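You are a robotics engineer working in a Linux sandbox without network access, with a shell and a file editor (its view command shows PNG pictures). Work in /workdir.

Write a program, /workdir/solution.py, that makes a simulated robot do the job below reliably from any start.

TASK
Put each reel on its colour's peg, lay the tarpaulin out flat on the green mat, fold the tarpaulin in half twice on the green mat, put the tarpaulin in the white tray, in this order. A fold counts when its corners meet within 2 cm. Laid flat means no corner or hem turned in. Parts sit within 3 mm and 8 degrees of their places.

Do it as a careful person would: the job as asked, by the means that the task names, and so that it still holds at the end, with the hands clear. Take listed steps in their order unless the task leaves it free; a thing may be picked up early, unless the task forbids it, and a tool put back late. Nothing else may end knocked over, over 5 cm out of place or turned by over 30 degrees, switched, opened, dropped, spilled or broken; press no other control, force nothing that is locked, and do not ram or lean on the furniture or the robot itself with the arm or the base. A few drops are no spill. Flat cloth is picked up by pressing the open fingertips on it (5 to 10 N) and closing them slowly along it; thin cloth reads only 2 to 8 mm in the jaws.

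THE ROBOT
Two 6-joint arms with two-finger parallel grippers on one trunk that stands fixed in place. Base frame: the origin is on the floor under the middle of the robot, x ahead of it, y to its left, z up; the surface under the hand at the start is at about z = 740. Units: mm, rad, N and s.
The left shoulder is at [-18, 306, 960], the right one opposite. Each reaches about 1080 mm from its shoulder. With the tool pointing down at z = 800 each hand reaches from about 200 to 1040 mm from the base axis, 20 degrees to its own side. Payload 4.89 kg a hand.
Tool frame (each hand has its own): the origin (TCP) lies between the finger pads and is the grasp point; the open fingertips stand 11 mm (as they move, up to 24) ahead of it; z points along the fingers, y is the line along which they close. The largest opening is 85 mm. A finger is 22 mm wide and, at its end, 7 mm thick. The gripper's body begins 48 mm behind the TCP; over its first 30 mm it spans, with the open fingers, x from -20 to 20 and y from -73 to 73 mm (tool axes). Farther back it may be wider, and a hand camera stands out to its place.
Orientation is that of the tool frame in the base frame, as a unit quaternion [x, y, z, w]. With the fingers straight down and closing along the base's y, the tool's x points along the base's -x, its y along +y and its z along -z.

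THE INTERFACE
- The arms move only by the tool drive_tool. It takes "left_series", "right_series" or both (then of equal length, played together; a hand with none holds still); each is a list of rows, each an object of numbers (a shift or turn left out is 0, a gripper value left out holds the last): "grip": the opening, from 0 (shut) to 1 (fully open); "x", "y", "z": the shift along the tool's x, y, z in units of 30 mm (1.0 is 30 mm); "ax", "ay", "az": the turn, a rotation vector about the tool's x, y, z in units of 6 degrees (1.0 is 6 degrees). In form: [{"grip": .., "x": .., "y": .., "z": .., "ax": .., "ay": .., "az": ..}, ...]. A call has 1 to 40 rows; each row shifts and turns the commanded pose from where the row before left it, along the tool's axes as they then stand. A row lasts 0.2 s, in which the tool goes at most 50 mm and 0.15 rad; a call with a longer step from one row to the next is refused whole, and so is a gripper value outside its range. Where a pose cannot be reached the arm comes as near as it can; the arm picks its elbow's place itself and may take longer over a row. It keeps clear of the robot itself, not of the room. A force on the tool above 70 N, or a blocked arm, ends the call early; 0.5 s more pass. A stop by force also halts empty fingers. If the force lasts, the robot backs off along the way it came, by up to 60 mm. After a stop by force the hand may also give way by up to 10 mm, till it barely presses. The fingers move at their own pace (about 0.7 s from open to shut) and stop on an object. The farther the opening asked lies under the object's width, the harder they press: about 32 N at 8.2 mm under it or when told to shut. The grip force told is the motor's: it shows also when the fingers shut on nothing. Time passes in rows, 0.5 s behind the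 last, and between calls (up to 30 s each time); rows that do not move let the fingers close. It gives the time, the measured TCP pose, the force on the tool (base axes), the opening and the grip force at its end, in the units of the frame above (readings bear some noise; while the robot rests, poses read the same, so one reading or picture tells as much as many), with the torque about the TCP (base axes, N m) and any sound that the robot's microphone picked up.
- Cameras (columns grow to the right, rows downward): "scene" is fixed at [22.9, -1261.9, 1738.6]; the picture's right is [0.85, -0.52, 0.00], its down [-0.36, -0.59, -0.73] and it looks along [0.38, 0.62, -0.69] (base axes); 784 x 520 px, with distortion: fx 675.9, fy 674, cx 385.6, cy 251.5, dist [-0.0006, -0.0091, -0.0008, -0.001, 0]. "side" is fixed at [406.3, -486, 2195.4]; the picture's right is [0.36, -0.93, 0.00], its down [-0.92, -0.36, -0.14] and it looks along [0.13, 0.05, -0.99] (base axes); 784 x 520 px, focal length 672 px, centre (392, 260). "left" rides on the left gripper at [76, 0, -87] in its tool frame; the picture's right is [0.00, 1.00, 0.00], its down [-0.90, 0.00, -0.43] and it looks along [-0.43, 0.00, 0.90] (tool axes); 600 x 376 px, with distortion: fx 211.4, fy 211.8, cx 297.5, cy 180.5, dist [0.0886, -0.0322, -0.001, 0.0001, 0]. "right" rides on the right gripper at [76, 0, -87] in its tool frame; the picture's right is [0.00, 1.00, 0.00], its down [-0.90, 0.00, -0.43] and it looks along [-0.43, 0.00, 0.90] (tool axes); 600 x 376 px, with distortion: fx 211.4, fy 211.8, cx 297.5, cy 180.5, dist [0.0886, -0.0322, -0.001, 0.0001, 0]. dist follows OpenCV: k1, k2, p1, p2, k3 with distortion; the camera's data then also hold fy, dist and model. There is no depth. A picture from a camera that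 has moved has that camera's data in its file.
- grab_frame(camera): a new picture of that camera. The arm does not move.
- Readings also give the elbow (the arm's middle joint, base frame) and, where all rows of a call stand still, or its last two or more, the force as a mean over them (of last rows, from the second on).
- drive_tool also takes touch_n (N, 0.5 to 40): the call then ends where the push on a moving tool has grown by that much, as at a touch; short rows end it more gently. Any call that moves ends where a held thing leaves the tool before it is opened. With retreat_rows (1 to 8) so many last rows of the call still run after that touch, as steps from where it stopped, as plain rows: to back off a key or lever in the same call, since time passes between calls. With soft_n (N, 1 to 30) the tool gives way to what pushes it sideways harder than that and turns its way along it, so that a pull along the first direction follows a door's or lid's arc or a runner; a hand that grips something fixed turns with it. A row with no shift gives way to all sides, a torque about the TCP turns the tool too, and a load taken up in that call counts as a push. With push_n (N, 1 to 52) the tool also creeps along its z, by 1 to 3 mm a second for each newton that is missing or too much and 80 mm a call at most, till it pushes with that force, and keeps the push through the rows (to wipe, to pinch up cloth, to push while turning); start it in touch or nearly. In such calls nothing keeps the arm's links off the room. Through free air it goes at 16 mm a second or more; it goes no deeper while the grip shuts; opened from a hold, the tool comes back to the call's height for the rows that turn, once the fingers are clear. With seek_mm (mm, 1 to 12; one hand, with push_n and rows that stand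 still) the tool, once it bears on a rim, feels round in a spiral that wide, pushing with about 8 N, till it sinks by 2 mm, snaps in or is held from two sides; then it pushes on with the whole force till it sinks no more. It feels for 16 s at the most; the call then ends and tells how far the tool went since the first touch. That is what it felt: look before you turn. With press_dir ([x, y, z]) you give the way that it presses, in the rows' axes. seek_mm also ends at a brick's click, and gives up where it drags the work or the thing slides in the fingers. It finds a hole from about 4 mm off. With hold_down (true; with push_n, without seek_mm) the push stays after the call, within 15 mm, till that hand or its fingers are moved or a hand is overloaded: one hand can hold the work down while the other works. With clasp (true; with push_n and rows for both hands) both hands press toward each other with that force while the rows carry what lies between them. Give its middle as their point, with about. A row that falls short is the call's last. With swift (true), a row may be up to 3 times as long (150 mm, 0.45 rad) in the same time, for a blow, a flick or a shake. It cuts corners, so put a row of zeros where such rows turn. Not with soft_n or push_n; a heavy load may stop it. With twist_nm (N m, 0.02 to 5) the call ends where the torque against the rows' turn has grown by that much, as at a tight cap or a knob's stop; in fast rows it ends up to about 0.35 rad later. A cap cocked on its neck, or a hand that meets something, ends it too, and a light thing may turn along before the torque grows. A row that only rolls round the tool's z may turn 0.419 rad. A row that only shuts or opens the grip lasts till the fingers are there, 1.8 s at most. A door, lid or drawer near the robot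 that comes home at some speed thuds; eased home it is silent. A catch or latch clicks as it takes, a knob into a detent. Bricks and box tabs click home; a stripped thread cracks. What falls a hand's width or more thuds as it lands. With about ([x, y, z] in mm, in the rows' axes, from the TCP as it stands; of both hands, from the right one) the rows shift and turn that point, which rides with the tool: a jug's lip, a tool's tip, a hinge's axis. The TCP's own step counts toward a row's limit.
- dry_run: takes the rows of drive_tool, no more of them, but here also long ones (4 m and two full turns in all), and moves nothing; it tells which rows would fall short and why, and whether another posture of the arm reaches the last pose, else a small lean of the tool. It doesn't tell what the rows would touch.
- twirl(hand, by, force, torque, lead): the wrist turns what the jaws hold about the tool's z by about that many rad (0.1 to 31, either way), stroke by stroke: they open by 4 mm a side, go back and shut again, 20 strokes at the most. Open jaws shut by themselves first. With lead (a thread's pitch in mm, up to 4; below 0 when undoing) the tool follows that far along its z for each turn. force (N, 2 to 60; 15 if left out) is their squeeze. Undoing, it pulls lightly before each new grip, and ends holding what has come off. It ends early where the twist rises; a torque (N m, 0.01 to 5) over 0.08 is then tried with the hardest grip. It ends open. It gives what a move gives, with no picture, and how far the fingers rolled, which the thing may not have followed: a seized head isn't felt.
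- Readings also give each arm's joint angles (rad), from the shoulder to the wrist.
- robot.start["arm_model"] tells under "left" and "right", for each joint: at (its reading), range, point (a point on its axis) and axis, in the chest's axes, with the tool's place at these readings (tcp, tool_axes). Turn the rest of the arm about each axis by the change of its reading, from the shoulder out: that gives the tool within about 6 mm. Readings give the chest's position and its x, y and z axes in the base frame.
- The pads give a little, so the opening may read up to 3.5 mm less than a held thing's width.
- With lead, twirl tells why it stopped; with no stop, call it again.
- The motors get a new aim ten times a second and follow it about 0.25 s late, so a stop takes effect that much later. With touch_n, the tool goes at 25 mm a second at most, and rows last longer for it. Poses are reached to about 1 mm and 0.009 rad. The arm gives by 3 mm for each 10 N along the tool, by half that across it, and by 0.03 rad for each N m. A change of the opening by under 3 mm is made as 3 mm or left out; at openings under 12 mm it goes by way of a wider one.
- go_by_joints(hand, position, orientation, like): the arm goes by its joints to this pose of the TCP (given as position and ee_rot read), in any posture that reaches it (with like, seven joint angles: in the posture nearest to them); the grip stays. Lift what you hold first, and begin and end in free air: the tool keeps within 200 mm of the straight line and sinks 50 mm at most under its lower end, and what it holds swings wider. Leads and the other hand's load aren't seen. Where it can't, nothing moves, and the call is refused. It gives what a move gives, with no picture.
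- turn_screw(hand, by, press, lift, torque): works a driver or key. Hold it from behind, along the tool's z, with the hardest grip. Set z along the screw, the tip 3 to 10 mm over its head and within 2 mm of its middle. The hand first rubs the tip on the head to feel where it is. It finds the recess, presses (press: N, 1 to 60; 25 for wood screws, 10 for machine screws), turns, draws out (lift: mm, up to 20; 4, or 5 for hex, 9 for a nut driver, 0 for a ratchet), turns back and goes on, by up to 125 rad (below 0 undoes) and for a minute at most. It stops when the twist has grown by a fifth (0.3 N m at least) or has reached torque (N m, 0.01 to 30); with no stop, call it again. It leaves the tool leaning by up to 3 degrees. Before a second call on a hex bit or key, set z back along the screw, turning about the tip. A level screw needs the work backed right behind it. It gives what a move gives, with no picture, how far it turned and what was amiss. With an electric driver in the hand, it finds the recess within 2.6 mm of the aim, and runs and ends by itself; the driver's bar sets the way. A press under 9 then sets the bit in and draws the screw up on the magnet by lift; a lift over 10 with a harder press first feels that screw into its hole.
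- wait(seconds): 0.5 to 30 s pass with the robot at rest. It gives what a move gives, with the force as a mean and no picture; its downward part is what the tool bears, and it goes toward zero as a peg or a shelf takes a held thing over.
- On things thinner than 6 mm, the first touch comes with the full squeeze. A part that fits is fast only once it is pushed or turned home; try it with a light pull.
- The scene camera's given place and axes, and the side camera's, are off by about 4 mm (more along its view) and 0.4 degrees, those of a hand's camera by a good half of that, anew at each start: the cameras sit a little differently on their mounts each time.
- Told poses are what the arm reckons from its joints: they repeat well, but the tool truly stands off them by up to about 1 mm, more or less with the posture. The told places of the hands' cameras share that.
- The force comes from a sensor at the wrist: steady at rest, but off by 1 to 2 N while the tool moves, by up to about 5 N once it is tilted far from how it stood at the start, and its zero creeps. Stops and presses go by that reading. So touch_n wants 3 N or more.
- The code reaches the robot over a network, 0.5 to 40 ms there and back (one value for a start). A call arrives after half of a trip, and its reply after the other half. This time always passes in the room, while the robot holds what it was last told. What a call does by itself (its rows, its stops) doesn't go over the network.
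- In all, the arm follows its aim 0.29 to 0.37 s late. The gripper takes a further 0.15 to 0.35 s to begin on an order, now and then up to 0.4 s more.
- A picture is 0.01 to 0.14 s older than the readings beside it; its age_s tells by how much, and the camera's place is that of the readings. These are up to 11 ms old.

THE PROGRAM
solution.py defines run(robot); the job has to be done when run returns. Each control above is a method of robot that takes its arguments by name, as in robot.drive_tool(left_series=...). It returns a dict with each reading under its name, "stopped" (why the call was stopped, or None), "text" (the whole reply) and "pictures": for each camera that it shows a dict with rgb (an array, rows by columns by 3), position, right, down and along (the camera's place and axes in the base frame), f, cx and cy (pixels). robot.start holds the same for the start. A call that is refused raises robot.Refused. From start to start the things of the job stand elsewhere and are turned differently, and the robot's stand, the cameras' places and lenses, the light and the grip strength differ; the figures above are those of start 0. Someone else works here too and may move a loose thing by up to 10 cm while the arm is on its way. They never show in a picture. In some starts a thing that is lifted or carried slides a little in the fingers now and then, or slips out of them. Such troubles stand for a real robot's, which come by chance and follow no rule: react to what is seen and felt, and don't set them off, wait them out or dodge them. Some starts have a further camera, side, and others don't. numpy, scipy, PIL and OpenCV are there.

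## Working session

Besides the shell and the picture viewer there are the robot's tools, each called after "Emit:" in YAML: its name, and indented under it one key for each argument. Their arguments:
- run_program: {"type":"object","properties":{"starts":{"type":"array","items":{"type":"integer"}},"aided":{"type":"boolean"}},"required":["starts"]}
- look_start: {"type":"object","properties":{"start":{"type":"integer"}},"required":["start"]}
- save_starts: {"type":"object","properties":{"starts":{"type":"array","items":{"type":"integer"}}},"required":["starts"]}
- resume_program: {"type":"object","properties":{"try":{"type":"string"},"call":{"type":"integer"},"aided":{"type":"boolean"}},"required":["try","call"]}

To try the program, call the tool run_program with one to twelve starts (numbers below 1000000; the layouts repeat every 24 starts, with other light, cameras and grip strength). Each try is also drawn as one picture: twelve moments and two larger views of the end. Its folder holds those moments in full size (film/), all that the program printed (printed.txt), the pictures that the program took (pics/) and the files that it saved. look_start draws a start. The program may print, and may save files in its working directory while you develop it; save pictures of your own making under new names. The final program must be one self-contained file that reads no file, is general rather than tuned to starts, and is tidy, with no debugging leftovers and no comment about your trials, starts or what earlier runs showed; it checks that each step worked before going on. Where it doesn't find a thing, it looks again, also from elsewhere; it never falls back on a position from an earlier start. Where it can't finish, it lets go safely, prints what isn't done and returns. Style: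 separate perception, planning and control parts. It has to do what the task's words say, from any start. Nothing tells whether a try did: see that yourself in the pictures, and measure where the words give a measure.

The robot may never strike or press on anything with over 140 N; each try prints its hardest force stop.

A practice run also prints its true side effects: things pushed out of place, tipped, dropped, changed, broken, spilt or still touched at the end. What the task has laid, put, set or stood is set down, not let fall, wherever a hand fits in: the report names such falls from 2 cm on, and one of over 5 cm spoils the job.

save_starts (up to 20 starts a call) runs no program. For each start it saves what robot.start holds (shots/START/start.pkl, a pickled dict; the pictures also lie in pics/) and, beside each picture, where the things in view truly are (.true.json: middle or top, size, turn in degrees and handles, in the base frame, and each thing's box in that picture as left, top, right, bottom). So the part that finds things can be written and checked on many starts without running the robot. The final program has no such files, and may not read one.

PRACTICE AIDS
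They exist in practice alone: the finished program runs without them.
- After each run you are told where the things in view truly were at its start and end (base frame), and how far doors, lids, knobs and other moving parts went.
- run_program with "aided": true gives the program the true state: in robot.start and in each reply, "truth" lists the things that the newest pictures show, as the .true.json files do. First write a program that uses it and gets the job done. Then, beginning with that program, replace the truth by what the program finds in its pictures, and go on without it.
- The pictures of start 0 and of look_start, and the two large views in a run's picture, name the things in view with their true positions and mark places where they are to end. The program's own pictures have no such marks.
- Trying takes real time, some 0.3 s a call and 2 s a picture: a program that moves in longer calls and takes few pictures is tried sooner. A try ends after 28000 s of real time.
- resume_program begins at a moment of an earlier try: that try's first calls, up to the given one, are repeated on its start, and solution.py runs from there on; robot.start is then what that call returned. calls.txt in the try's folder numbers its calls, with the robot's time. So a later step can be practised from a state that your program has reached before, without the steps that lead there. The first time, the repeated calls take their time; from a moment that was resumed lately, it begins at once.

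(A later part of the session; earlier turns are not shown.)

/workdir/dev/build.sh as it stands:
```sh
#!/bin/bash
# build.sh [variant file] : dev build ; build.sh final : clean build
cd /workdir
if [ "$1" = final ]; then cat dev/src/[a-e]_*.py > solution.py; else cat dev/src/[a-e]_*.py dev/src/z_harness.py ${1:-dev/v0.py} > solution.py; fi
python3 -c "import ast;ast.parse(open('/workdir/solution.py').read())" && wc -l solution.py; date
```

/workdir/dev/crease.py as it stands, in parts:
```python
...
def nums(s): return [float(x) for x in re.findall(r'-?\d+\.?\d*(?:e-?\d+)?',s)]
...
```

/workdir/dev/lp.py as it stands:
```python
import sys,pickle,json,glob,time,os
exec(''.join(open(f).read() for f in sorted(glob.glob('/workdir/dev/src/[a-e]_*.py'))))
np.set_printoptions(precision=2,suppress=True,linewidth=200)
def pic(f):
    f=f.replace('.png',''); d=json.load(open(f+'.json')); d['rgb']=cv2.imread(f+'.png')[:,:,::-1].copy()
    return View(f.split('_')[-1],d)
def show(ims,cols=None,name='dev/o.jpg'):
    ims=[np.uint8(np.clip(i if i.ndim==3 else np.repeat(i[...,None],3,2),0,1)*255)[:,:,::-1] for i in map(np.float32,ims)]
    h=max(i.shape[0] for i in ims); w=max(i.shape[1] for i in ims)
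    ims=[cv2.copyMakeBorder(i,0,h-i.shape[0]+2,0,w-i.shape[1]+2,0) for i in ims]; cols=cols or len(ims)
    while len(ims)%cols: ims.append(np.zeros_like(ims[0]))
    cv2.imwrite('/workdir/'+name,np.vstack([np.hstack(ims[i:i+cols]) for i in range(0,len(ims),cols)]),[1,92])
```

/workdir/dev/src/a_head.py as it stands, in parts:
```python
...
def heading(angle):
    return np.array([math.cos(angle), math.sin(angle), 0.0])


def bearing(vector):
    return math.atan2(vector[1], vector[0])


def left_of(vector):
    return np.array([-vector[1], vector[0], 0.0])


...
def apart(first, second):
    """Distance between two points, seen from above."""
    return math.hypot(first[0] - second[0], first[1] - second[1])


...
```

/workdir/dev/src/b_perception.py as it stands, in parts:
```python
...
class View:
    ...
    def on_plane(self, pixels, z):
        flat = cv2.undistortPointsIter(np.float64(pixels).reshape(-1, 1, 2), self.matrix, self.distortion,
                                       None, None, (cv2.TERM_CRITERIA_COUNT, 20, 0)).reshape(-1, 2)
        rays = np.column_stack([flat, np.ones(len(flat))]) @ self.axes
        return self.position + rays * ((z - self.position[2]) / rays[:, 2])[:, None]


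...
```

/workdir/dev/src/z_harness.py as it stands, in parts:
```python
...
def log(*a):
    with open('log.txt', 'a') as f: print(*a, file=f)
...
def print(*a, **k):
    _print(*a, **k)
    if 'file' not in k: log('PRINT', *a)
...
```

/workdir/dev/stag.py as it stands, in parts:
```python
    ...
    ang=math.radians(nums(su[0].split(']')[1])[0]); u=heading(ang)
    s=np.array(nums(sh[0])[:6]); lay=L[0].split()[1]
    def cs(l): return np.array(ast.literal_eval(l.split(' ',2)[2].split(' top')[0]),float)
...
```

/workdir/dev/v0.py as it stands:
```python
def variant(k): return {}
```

```bash
cd /workdir; cat dev/skew.py | head -30; cat > dev/f1.py <<'EOF'
exec(open('dev/crease.py').read().split("if __name__")[0])
import sys
rows=[]
for lf in sorted(sum((glob.glob(f'runs/{a}_start*/log.txt') for a in sys.argv[1:]),[])):
    L=open(lf).read().split('\n')
    f1=[l for l in L if l.startswith('TARP f1')]; f0=[l for l in L if l.startswith('TARP f0')]
    te=[l for l in L if l.startswith('TENT')]; pi=[l for l in L if l.startswith('PINCH')]
    if not(f1 and te): continue
    def cs(l): return np.array(ast.literal_eval(l.split(' ',2)[2].split(' top')[0]),float)
    d=heading(math.radians(nums(pi[-1].split('dir')[1])[0])); c=cs(f1[0]); c0=cs(f0[-1])
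    a=left_of(d); o=np.argsort(c@a); out=[]
    for pair in (o[:2],o[2:]):
        q=c[pair][np.argsort(c[pair][:,2])]; out.append((round((q[0]-q[1])@a),round((q[0]-q[1])@d)))
    sides=[round(apart(c0[i],c0[(i+1)%4])) for i in range(4)]; dia=[round(apart(c0[0],c0[2])),round(apart(c0[1],c0[3]))]
    lay=[l for l in L if l.startswith('LAYOUT')][0].split()[1]
    leans=re.findall(r'array\(\[([^\]]*)\]\), \d\.\d, array',pi[-1])
    rows.append((int(lay),lf[5:-8],'dir',round(math.degrees(bearing(d))),'low-up (along crease, along dir) R,L',out,sides,dia,'seen',te[-1].split('seen ')[1].split(' true')[0],[np.round(np.hypot(*nums(x)),0) for x in leans]))
for r in sorted(rows): print(*r)
EOF
python3 dev/f1.py 053 054 055 060 061 | sed 's/np.float64//g; s/low-up (along crease, along dir) R,L//' | cut -c1-170
```

```text
import sys,re,glob,json,numpy as np,math
def sk(c):
    c=np.array(c,float); L=(c[1]-c[0]+c[2]-c[3])/2; S=(c[3]-c[0]+c[2]-c[1])/2
    sides=[np.linalg.norm(c[i]-c[(i+1)%4]) for i in range(4)]
    return math.degrees(math.asin(L[:2]@S[:2]/np.linalg.norm(L[:2])/np.linalg.norm(S[:2]))), sides
if __name__=='__main__':
  for i in range(24):
    for f in glob.glob(f'shots/{i}/pics/*true.json'):
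        t=[t for t in json.load(open(f))['things'] if t['name']=='tarpaulin']
        if t: s,sd=sk(t[0]['own_corners']); print(i,f'{s:.1f}',np.round(sd).astype(int),end=' | '); break
  print()
  for d in sorted(glob.glob('runs/01[45]_*')):
    out=[]
    for l in open(d+'/log.txt'):
        if l.startswith('TARP f0'):
            s,sd=sk(json.loads(re.search(r'\[\[.*?\]\]',l).group(0)))
            if min(sd[0],sd[2])>348 and min(sd[1],sd[3])>262: out.append(f'{s:.1f}')
    print(d,' '.join(out))
0 054_start960 dir 46  [(-11, -11), (8, 6)] [359, 268, 359, 269] [455, 441] seen [[-7.5, -2.9], [-5.1, 15.3]] [(1.0), (0.0)]
0 054_start984 dir 45  [(-8, -10), (8, 5)] [359, 269, 356, 267] [452, 442] seen [[-7.4, -3.2], [-5.3, 10.4]] [(1.0), (0.0)]
0 055_start1008 dir 46  [(-8, -13), (2, 2)] [359, 269, 360, 267] [454, 442] seen [[-7.7, -2.4], [-5.0, 10.1]] [(1.0), (0.0)]
0 055_start1032 dir 45  [(-8, -10), (9, 5)] [359, 269, 359, 265] [452, 442] seen [[-8.0, -0.6], [-2.2, 12.0]] [(1.0), (0.0)]
0 055_start960 dir 46  [(-9, -9), (9, 5)] [357, 267, 359, 268] [453, 441] seen [[-8.0, -0.8], [-7.1, 13.9]] [(1.0), (0.0)]
0 055_start984 dir 45  [(-11, -9), (8, 4)] [359, 268, 360, 269] [455, 443] seen [[-8.6, -0.8], [-7.3, 11.1]] [(1.0), (0.0)]
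0 061_start1008 dir 45  [(-9, -11), (1, 1)] [358, 268, 359, 267] [454, 440] seen [[-6.9, -4.8], [-3.9, 9.4]] [(1.0), (0.0)]
0 061_start1032 dir 43  [(-10, -10), (8, 5)] [358, 268, 359, 265] [452, 442] seen [[-8.5, 2.3], [-4.0, 10.5]] [(1.0), (0.0)]
0 061_start960 dir 45  [(-9, -11), (8, 5)] [357, 267, 360, 269] [453, 442] seen [[-6.3, -1.8], [-6.1, 15.3]] [(1.0), (0.0)]
0 061_start984 dir 46  [(-10, -9), (8, 6)] [357, 267, 361, 269] [454, 442] seen [[-7.0, -3.6], [-6.1, 12.6]] [(1.0), (0.0)]
1 053_start966 dir -90  [(7, 4), (9, -4)] [361, 271, 360, 270] [458, 444] seen [[-6.9, -5.5], [-9.7, 2.6]] [(1.0), (1.0)]
2 053_start975 dir -89  [(4, 3), (9, -4)] [355, 266, 359, 270] [452, 441] seen [[-2.7, -6.2], [-5.1, 1.3]] [(0.0), (0.0)]
2 054_start975 dir -88  [(4, 4), (9, -4)] [355, 267, 358, 270] [452, 441] seen [[-3.1, -7.9], [-3.9, 1.2]] [(0.0), (0.0)]
2 055_start1010 dir -88  [(7, 5), (10, -6)] [355, 267, 360, 270] [456, 439] seen [[-4.1, -7.3], [-6.5, 4.3]] [(0.0), (0.0)]
2 061_start975 dir -89  [(4, 3), (9, -5)] [355, 267, 360, 270] [452, 442] seen [[-3.2, -6.1], [-4.8, 2.1]] [(0.0), (0.0)]
3 053_start967 dir -92  [(7, 5), (6, -2)] [356, 270, 358, 267] [452, 442] seen [[-1.4, -4.3], [-6.9, 4.3]] [(1.0), (1.0)]
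3 053_start973 dir -91  [(7, 5), (10, -5)] [360, 269, 360, 269] [457, 442] seen [[-6.2, -7.7], [-9.3, 3.4]] [(0.0), (0.0)]
3 055_start996 dir -92  [(6, 6), (9, 4)] [356, 269, 358, 265] [450, 442] seen [[-7.3, -4.4], [-3.3, 1.6]] [(0.0), (0.0)]
5 055_start1013 dir -89  [(8, 4), (7, -3)] [356, 271, 360, 268] [454, 442] seen [[-3.2, -6.8], [-7.0, 0.9]] [(0.0), (0.0)]
5 060_start2403 dir -88  [(9, 3), (13, -2)] [355, 266, 359, 268] [453, 439] seen [[-6.7, -0.6], [-7.2, 6.9]] [(0.0), (0.0)]
5 061_start2403 dir -88  [(8, 5), (13, -2)] [355, 266, 358, 268] [454, 438] seen [[-8.1, -0.3], [-8.4, 5.8]] [(0.0), (0.0)]
8 053_start976 dir -89  [(8, 3), (8, -4)] [354, 268, 360, 267] [452, 440] seen [[-6.8, -1.0], [-6.9, 0.4]] [(0.0), (0.0)]
8 054_start976 dir -89  [(6, 4), (8, -4)] [355, 267, 359, 266] [452, 439] seen [[-4.6, -1.9], [-6.3, 1.5]] [(0.0), (0.0)]
9 053_start978 dir -92  [(6, 5), (11, -7)] [358, 267, 359, 268] [456, 439] seen [[-8.1, -4.4], [-8.1, 1.5]] [(0.0), (0.0)]
9 055_start978 dir -90  [(6, 5), (10, -8)] [358, 267, 359, 268] [455, 439] seen [[-8.7, -3.8], [-8.5, 1.6]] [(0.0), (0.0)]
10 055_start1019 dir -90  [(10, 4), (10, -4)] [360, 270, 360, 268] [457, 442] seen [[-5.1, -10.5], [-7.9, -0.4]] [(3.0), (3.0)]
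11 053_start964 dir -92  [(7, 4), (9, -4)] [361, 270, 359, 268] [457, 442] seen [[-4.6, -7.2], [-6.4, 3.6]] [(0.0), (2.0)]
11 054_start964 dir -90  [(7, 5), (9, -5)] [361, 271, 360, 270] [458, 444] seen [[-7.7, -6.4], [-9.9, 0.5]] [(0.0), (1.0)]
11 061_start964 dir -89  [(8, 5), (9, -5)] [361, 271, 360, 271] [459, 443] seen [[-6.6, -7.6], [-7.1, 2.5]] [(0.0), (1.0)]
13 053_start970 dir -89  [(6, 5), (-9, 4)] [356, 268, 360, 269] [454, 441] seen [[-9.1, -6.2], [-8.0, 3.5]] [(0.0), (0.0)]
13 054_start970 dir -88  [(7, 5), (-9, 2)] [355, 268, 359, 269] [454, 441] seen [[-9.2, -6.5], [-9.1, 2.3]] [(0.0), (0.0)]
13 054_start977 dir -90  [(8, 4), (9, -4)] [360, 271, 360, 269] [457, 443] seen [[-5.0, -7.2], [-7.8, 1.9]] [(0.0), (0.0)]
13 061_start977 dir -90  [(9, 4), (9, -4)] [360, 270, 361, 270] [457, 444] seen [[-6.0, -6.1], [-7.8, 1.6]] [(0.0), (0.0)]
14 053_start979 dir -91  [(6, 5), (9, -6)] [359, 268, 356, 268] [454, 440] seen [[-5.0, -6.4], [-7.2, 2.8]] [(0.0), (0.0)]
14 054_start979 dir -88  [(7, 6), (8, -7)] [357, 268, 355, 268] [453, 439] seen [[-7.2, -7.4], [-9.6, 3.0]] [(0.0), (0.0)]
15 053_start961 dir -88  [(6, 4), (8, -3)] [353, 267, 357, 267] [450, 439] seen [[-5.4, -3.2], [-7.2, 7.5]] [(1.0), (1.0)]
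15 054_start961 dir -88  [(6, 4), (8, -3)] [354, 267, 358, 266] [450, 440] seen [[-4.9, -6.7], [-8.6, 5.0]] [(1.0), (1.0)]
15 055_start1022 dir -88  [(8, 4), (-10, 3)] [357, 269, 358, 268] [454, 441] seen [[-6.9, -3.4], [-8.1, 3.8]] [(0.0), (0.0)]
15 061_start961 dir -89  [(7, 2), (9, -3)] [354, 267, 359, 268] [450, 441] seen [[-6.1, -4.9], [-7.7, 3.4]] [(1.0), (1.0)]
17 053_start254 dir -88  [(9, 4), (-10, 2)] [356, 268, 359, 267] [454, 440] seen [[-8.4, -0.2], [-10.4, 3.8]] [(0.0), (0.0)]
17 054_start254 dir -89  [(8, 5), (-9, 1)] [356, 269, 360, 267] [453, 441] seen [[-6.3, -2.1], [-8.8, 4.4]] [(0.0), (0.0)]
20 053_start972 dir -90  [(8, 5), (10, 4)] [356, 269, 358, 265] [450, 441] seen [[-10.1, -5.4], [-5.4, 2.5]] [(0.0), (0.0)]
20 054_start972 dir -90  [(7, 4), (8, 4)] [357, 270, 357, 265] [450, 442] seen [[-9.9, -5.3], [-3.7, 1.9]] [(0.0), (0.0)]
20 055_start972 dir -90  [(7, 5), (10, 5)] [356, 269, 359, 265] [450, 442] seen [[-8.6, -6.2], [-2.7, 5.4]] [(0.0), (0.0)]
20 061_start972 dir -90  [(8, 4), (11, 4)] [356, 269, 358, 265] [450, 442] seen [[-9.0, -5.8], [-2.9, 2.6]] [(0.0), (0.0)]
```

```bash
cd /workdir; cat > dev/f1b.py <<'EOF'
exec(open('dev/crease.py').read().split("if __name__")[0])
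import sys
rows=[]
for lf in sorted(sum((glob.glob(f'runs/{a}_start*/log.txt') for a in sys.argv[1:]),[])):
    L=open(lf).read().split('\n')
    f0=[l for l in L if l.startswith('TARP f0')]; s0=[l for l in L if l.startswith('SHEET 0')]
    te=[l for l in L if l.startswith('TENT')]; pi=[i for i,l in enumerate(L) if l.startswith('PINCH')]
    if not(te): continue
    P=L[pi[-1]]; pr=[l for l in L[:pi[-1]] if l.startswith('PRESS')][-1]
    def cs(l): return np.array(ast.literal_eval(l.split(' ',2)[2].split(' top')[0]),float)
    d=heading(math.radians(nums(P.split('dir')[1])[0])); c0=cs(f0[-1])
    m=np.array(nums(s0[-1].split('[[')[-1])).reshape(4,2)
    q=nums(P.split('dir')[0]); hs=[q[:9],q[9:18]]
    tr=np.array(ast.literal_eval(te[-1].split('true ')[1].split(' span')[0]))
    lay=[l for l in L if l.startswith('LAYOUT')][0].split()[1]
    p=nums(pr)[2:]
    o=np.argsort(tr[:,0]); 
    rows.append((int(lay),lf[5:-8],'meas-true %.1f'%((m.mean(0)-c0.mean(0)[:2])@d[:2]),'spot-true',[round((np.array(h[:2])-c0.mean(0)[:2])@d[:2],1) for h in hs],'tip-spot',[round(np.array(h[6:8])@d[:2],1) for h in hs],'yaw',[int(h[2]) for h in hs],'tq,tilt',[(p[3],p[7]),(p[11],p[15])],'tent true R,L',[round(tr[pp,1].sum(),1) for pp in (o[:2],o[2:])]))
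for r in sorted(rows): print(*r)
EOF
python3 dev/f1b.py 055 060 061 | sed 's/np.float64//g' | cut -c1-200
```

```text
0 055_start1008 meas-true -0.2 spot-true [(-0.2), (-0.3)] tip-spot [(-0.7), (0.6)] yaw [-45, -45] tq,tilt [(-68.0, 2.4), (10.9, 64.0)] tent true R,L [(-6.0), (-0.7)]
0 055_start1032 meas-true -0.2 spot-true [(-0.3), (-0.2)] tip-spot [(-0.1), (0.5)] yaw [-45, -45] tq,tilt [(-187.0, 2.7), (7.1, 64.0)] tent true R,L [(-8.2), (4.8)]
0 055_start960 meas-true -1.1 spot-true [(-1.3), (-1.0)] tip-spot [(0.0), (0.8)] yaw [-44, 136] tq,tilt [(38.0, 2.4), (9.0, 64.0)] tent true R,L [(-6.9), (0.6)]
0 055_start984 meas-true 0.2 spot-true [(0.1), (0.1)] tip-spot [(0.0), (0.1)] yaw [-45, 135] tq,tilt [(-22.0, 2.0), (6.8, 64.0)] tent true R,L [(-7.3), (-0.5)]
0 061_start1008 meas-true -0.3 spot-true [(-0.2), (-0.1)] tip-spot [(-0.6), (0.2)] yaw [-45, -45] tq,tilt [(-32.0, 2.6), (10.6, 64.0)] tent true R,L [(-5.3), (2.0)]
0 061_start1032 meas-true 0.0 spot-true [(-0.0), (-0.2)] tip-spot [(0.4), (0.4)] yaw [-47, -47] tq,tilt [(-121.0, 2.5), (6.9, 64.0)] tent true R,L [(-8.0), (0.3)]
0 061_start960 meas-true -1.1 spot-true [(-1.1), (-1.0)] tip-spot [(0.2), (0.7)] yaw [-45, 135] tq,tilt [(-78.0, 2.5), (6.9, 64.0)] tent true R,L [(-7.8), (0.5)]
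0 061_start984 meas-true -0.5 spot-true [(-0.4), (-0.5)] tip-spot [(-0.0), (0.4)] yaw [-44, 136] tq,tilt [(-23.0, 2.1), (6.2, 64.0)] tent true R,L [(-7.5), (3.3)]
2 055_start1010 meas-true 1.3 spot-true [(1.0), (1.2)] tip-spot [(-0.3), (-0.6)] yaw [2, 2] tq,tilt [(-51.0, 1.6), (8.0, 64.0)] tent true R,L [(-4.9), (9.2)]
2 061_start975 meas-true 1.5 spot-true [(1.7), (1.6)] tip-spot [(0.0), (-1.1)] yaw [1, 1] tq,tilt [(-42.0, 1.3), (9.3, 64.0)] tent true R,L [(-4.5), (5.6)]
3 055_start996 meas-true -0.5 spot-true [(-0.4), (-0.3)] tip-spot [(0.3), (-0.5)] yaw [-1, -1] tq,tilt [(50.0, 1.8), (9.8, 64.0)] tent true R,L [(-1.9), (4.0)]
5 055_start1013 meas-true -0.2 spot-true [(-0.3), (0.0)] tip-spot [(0.8), (-0.6)] yaw [1, 1] tq,tilt [(50.0, 0.6), (8.7, 64.0)] tent true R,L [(-1.5), (5.8)]
5 060_start2403 meas-true -1.8 spot-true [(-1.8), (-1.9)] tip-spot [(0.5), (-0.7)] yaw [2, 2] tq,tilt [(-141.0, 0.2), (9.5, 64.0)] tent true R,L [(-3.1), (8.5)]
5 061_start2403 meas-true -1.5 spot-true [(-1.7), (-1.7)] tip-spot [(0.4), (-0.7)] yaw [2, 2] tq,tilt [(-42.0, 0.1), (9.5, 64.0)] tent true R,L [(-2.9), (6.8)]
9 055_start978 meas-true -0.3 spot-true [(-0.3), (-0.0)] tip-spot [(0.1), (-1.1)] yaw [0, 0] tq,tilt [(40.0, 1.9), (10.4, 64.0)] tent true R,L [(-1.7), (8.5)]
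10 055_start1019 meas-true 0.0 spot-true [(0.0), (0.0)] tip-spot [(0.0), (-0.4)] yaw [1, 1] tq,tilt [(-187.0, 4.0), (7.2, 64.0)] tent true R,L [(-0.3), (10.7)]
11 061_start964 meas-true 0.8 spot-true [(0.7), (0.8)] tip-spot [(0.1), (-1.3)] yaw [1, 1] tq,tilt [(-81.0, 0.9), (8.7, 64.0)] tent true R,L [(-2.7), (8.5)]
13 061_start977 meas-true -0.2 spot-true [(-0.0), (-0.2)] tip-spot [(0.8), (-0.6)] yaw [0, 0] tq,tilt [(-90.0, 1.1), (8.2, 64.0)] tent true R,L [(-2.2), (6.4)]
15 055_start1022 meas-true 0.3 spot-true [(0.4), (0.3)] tip-spot [(0.2), (-0.1)] yaw [2, 2] tq,tilt [(49.0, 1.5), (10.1, 64.0)] tent true R,L [(-1.4), (5.8)]
15 061_start961 meas-true 1.0 spot-true [(1.0), (0.9)] tip-spot [(0.1), (-1.0)] yaw [1, 1] tq,tilt [(-186.0, 2.6), (9.4, 64.0)] tent true R,L [(-0.6), (5.4)]
20 055_start972 meas-true 3.8 spot-true [(3.7), (3.8)] tip-spot [(0.2), (-1.1)] yaw [0, 0] tq,tilt [(10.0, 1.8), (8.3, 64.0)] tent true R,L [(-6.0), (1.2)]
20 061_start972 meas-true 2.7 spot-true [(2.8), (2.7)] tip-spot [(0.4), (-0.5)] yaw [0, 0] tq,tilt [(-0.0, 1.6), (9.8, 64.0)] tent true R,L [(-2.2), (2.1)]
```

```bash
cd /workdir; sed -i 's/lay=L\[0\].split()\[1\]/lay=[l for l in L if l.startswith("LAYOUT")][0].split()[1]/' dev/stag.py; cat > dev/v_skew.py <<'EOF'
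def variant(k):
    v = {'FOLD_SKEW': 0.7, 'FALL_SHORT': (5.0, 2.5)}
    if k == 0:
        real = fold_line
        def shifted(sheet):
            spots, half = real(sheet)
            return [s - 3.75 * heading(math.radians(45)) for s in spots], half
        v['fold_line'] = shifted
    return v
EOF
dev/build.sh dev/v_skew.py; python3 dev/stag.py | awk '$2=="061"'
```

```text
2065 solution.py
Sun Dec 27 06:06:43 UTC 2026
0 061 shift -10.3 near -6 far -9 u [11, 10, 0, 11] v [3, -1, 0, -8] z [9, 5, 2, 1] gap  14.2  16.3 1
0 061 shift -10.5 near -4 far 8 u [-6, -8, 0, -8] v [11, 6, 0, 9] z [10, 6, 1, 1] gap  15.3  17.0 2
0 061 shift -11.0 near -4 far -8 u [-6, -6, 0, -6] v [11, 6, 0, 11] z [10, 6, 1, 1] gap  15.3  19.3 1
0 061 shift -12.1 near 1 far -6 u [4, 4, 0, 18] v [-4, -13, 0, -3] z [11, 1, 1, 1] gap  18.6  16.0 3
2 061 shift 8.8 near -7 far -4 u [-6, -7, 0, -6] v [-3, 4, 0, 2] z [6, 5, 3, 1] gap  8.3  13.0 3
5 061 shift 11.0 near -9 far -8 u [-3, -6, 0, -9] v [-3, 2, 0, 4] z [6, 5, 3, 1] gap  10.5  13.4 3
11 061 shift 12.2 near -8 far -8 u [-7, -8, 0, -8] v [2, 9, 0, 4] z [6, 5, 3, 1] gap  12.2  12.5 1
13 061 shift 11.7 near -9 far -9 u [2, -2, 0, -10] v [-2, 3, 0, 2] z [6, 5, 3, 1] gap  13.6  21.0 3
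15 061 shift 7.3 near -6 far -6 u [-9, -8, 0, -7] v [0, 4, 0, 2] z [6, 5, 4, 1] gap  9.2  12.4 3
20 061 shift 9.0 near -8 far -8 u [-8, -11, 0, -8] v [5, 2, 0, 3] z [8, 4, 3, 1] gap  11.2  14.5 3
```

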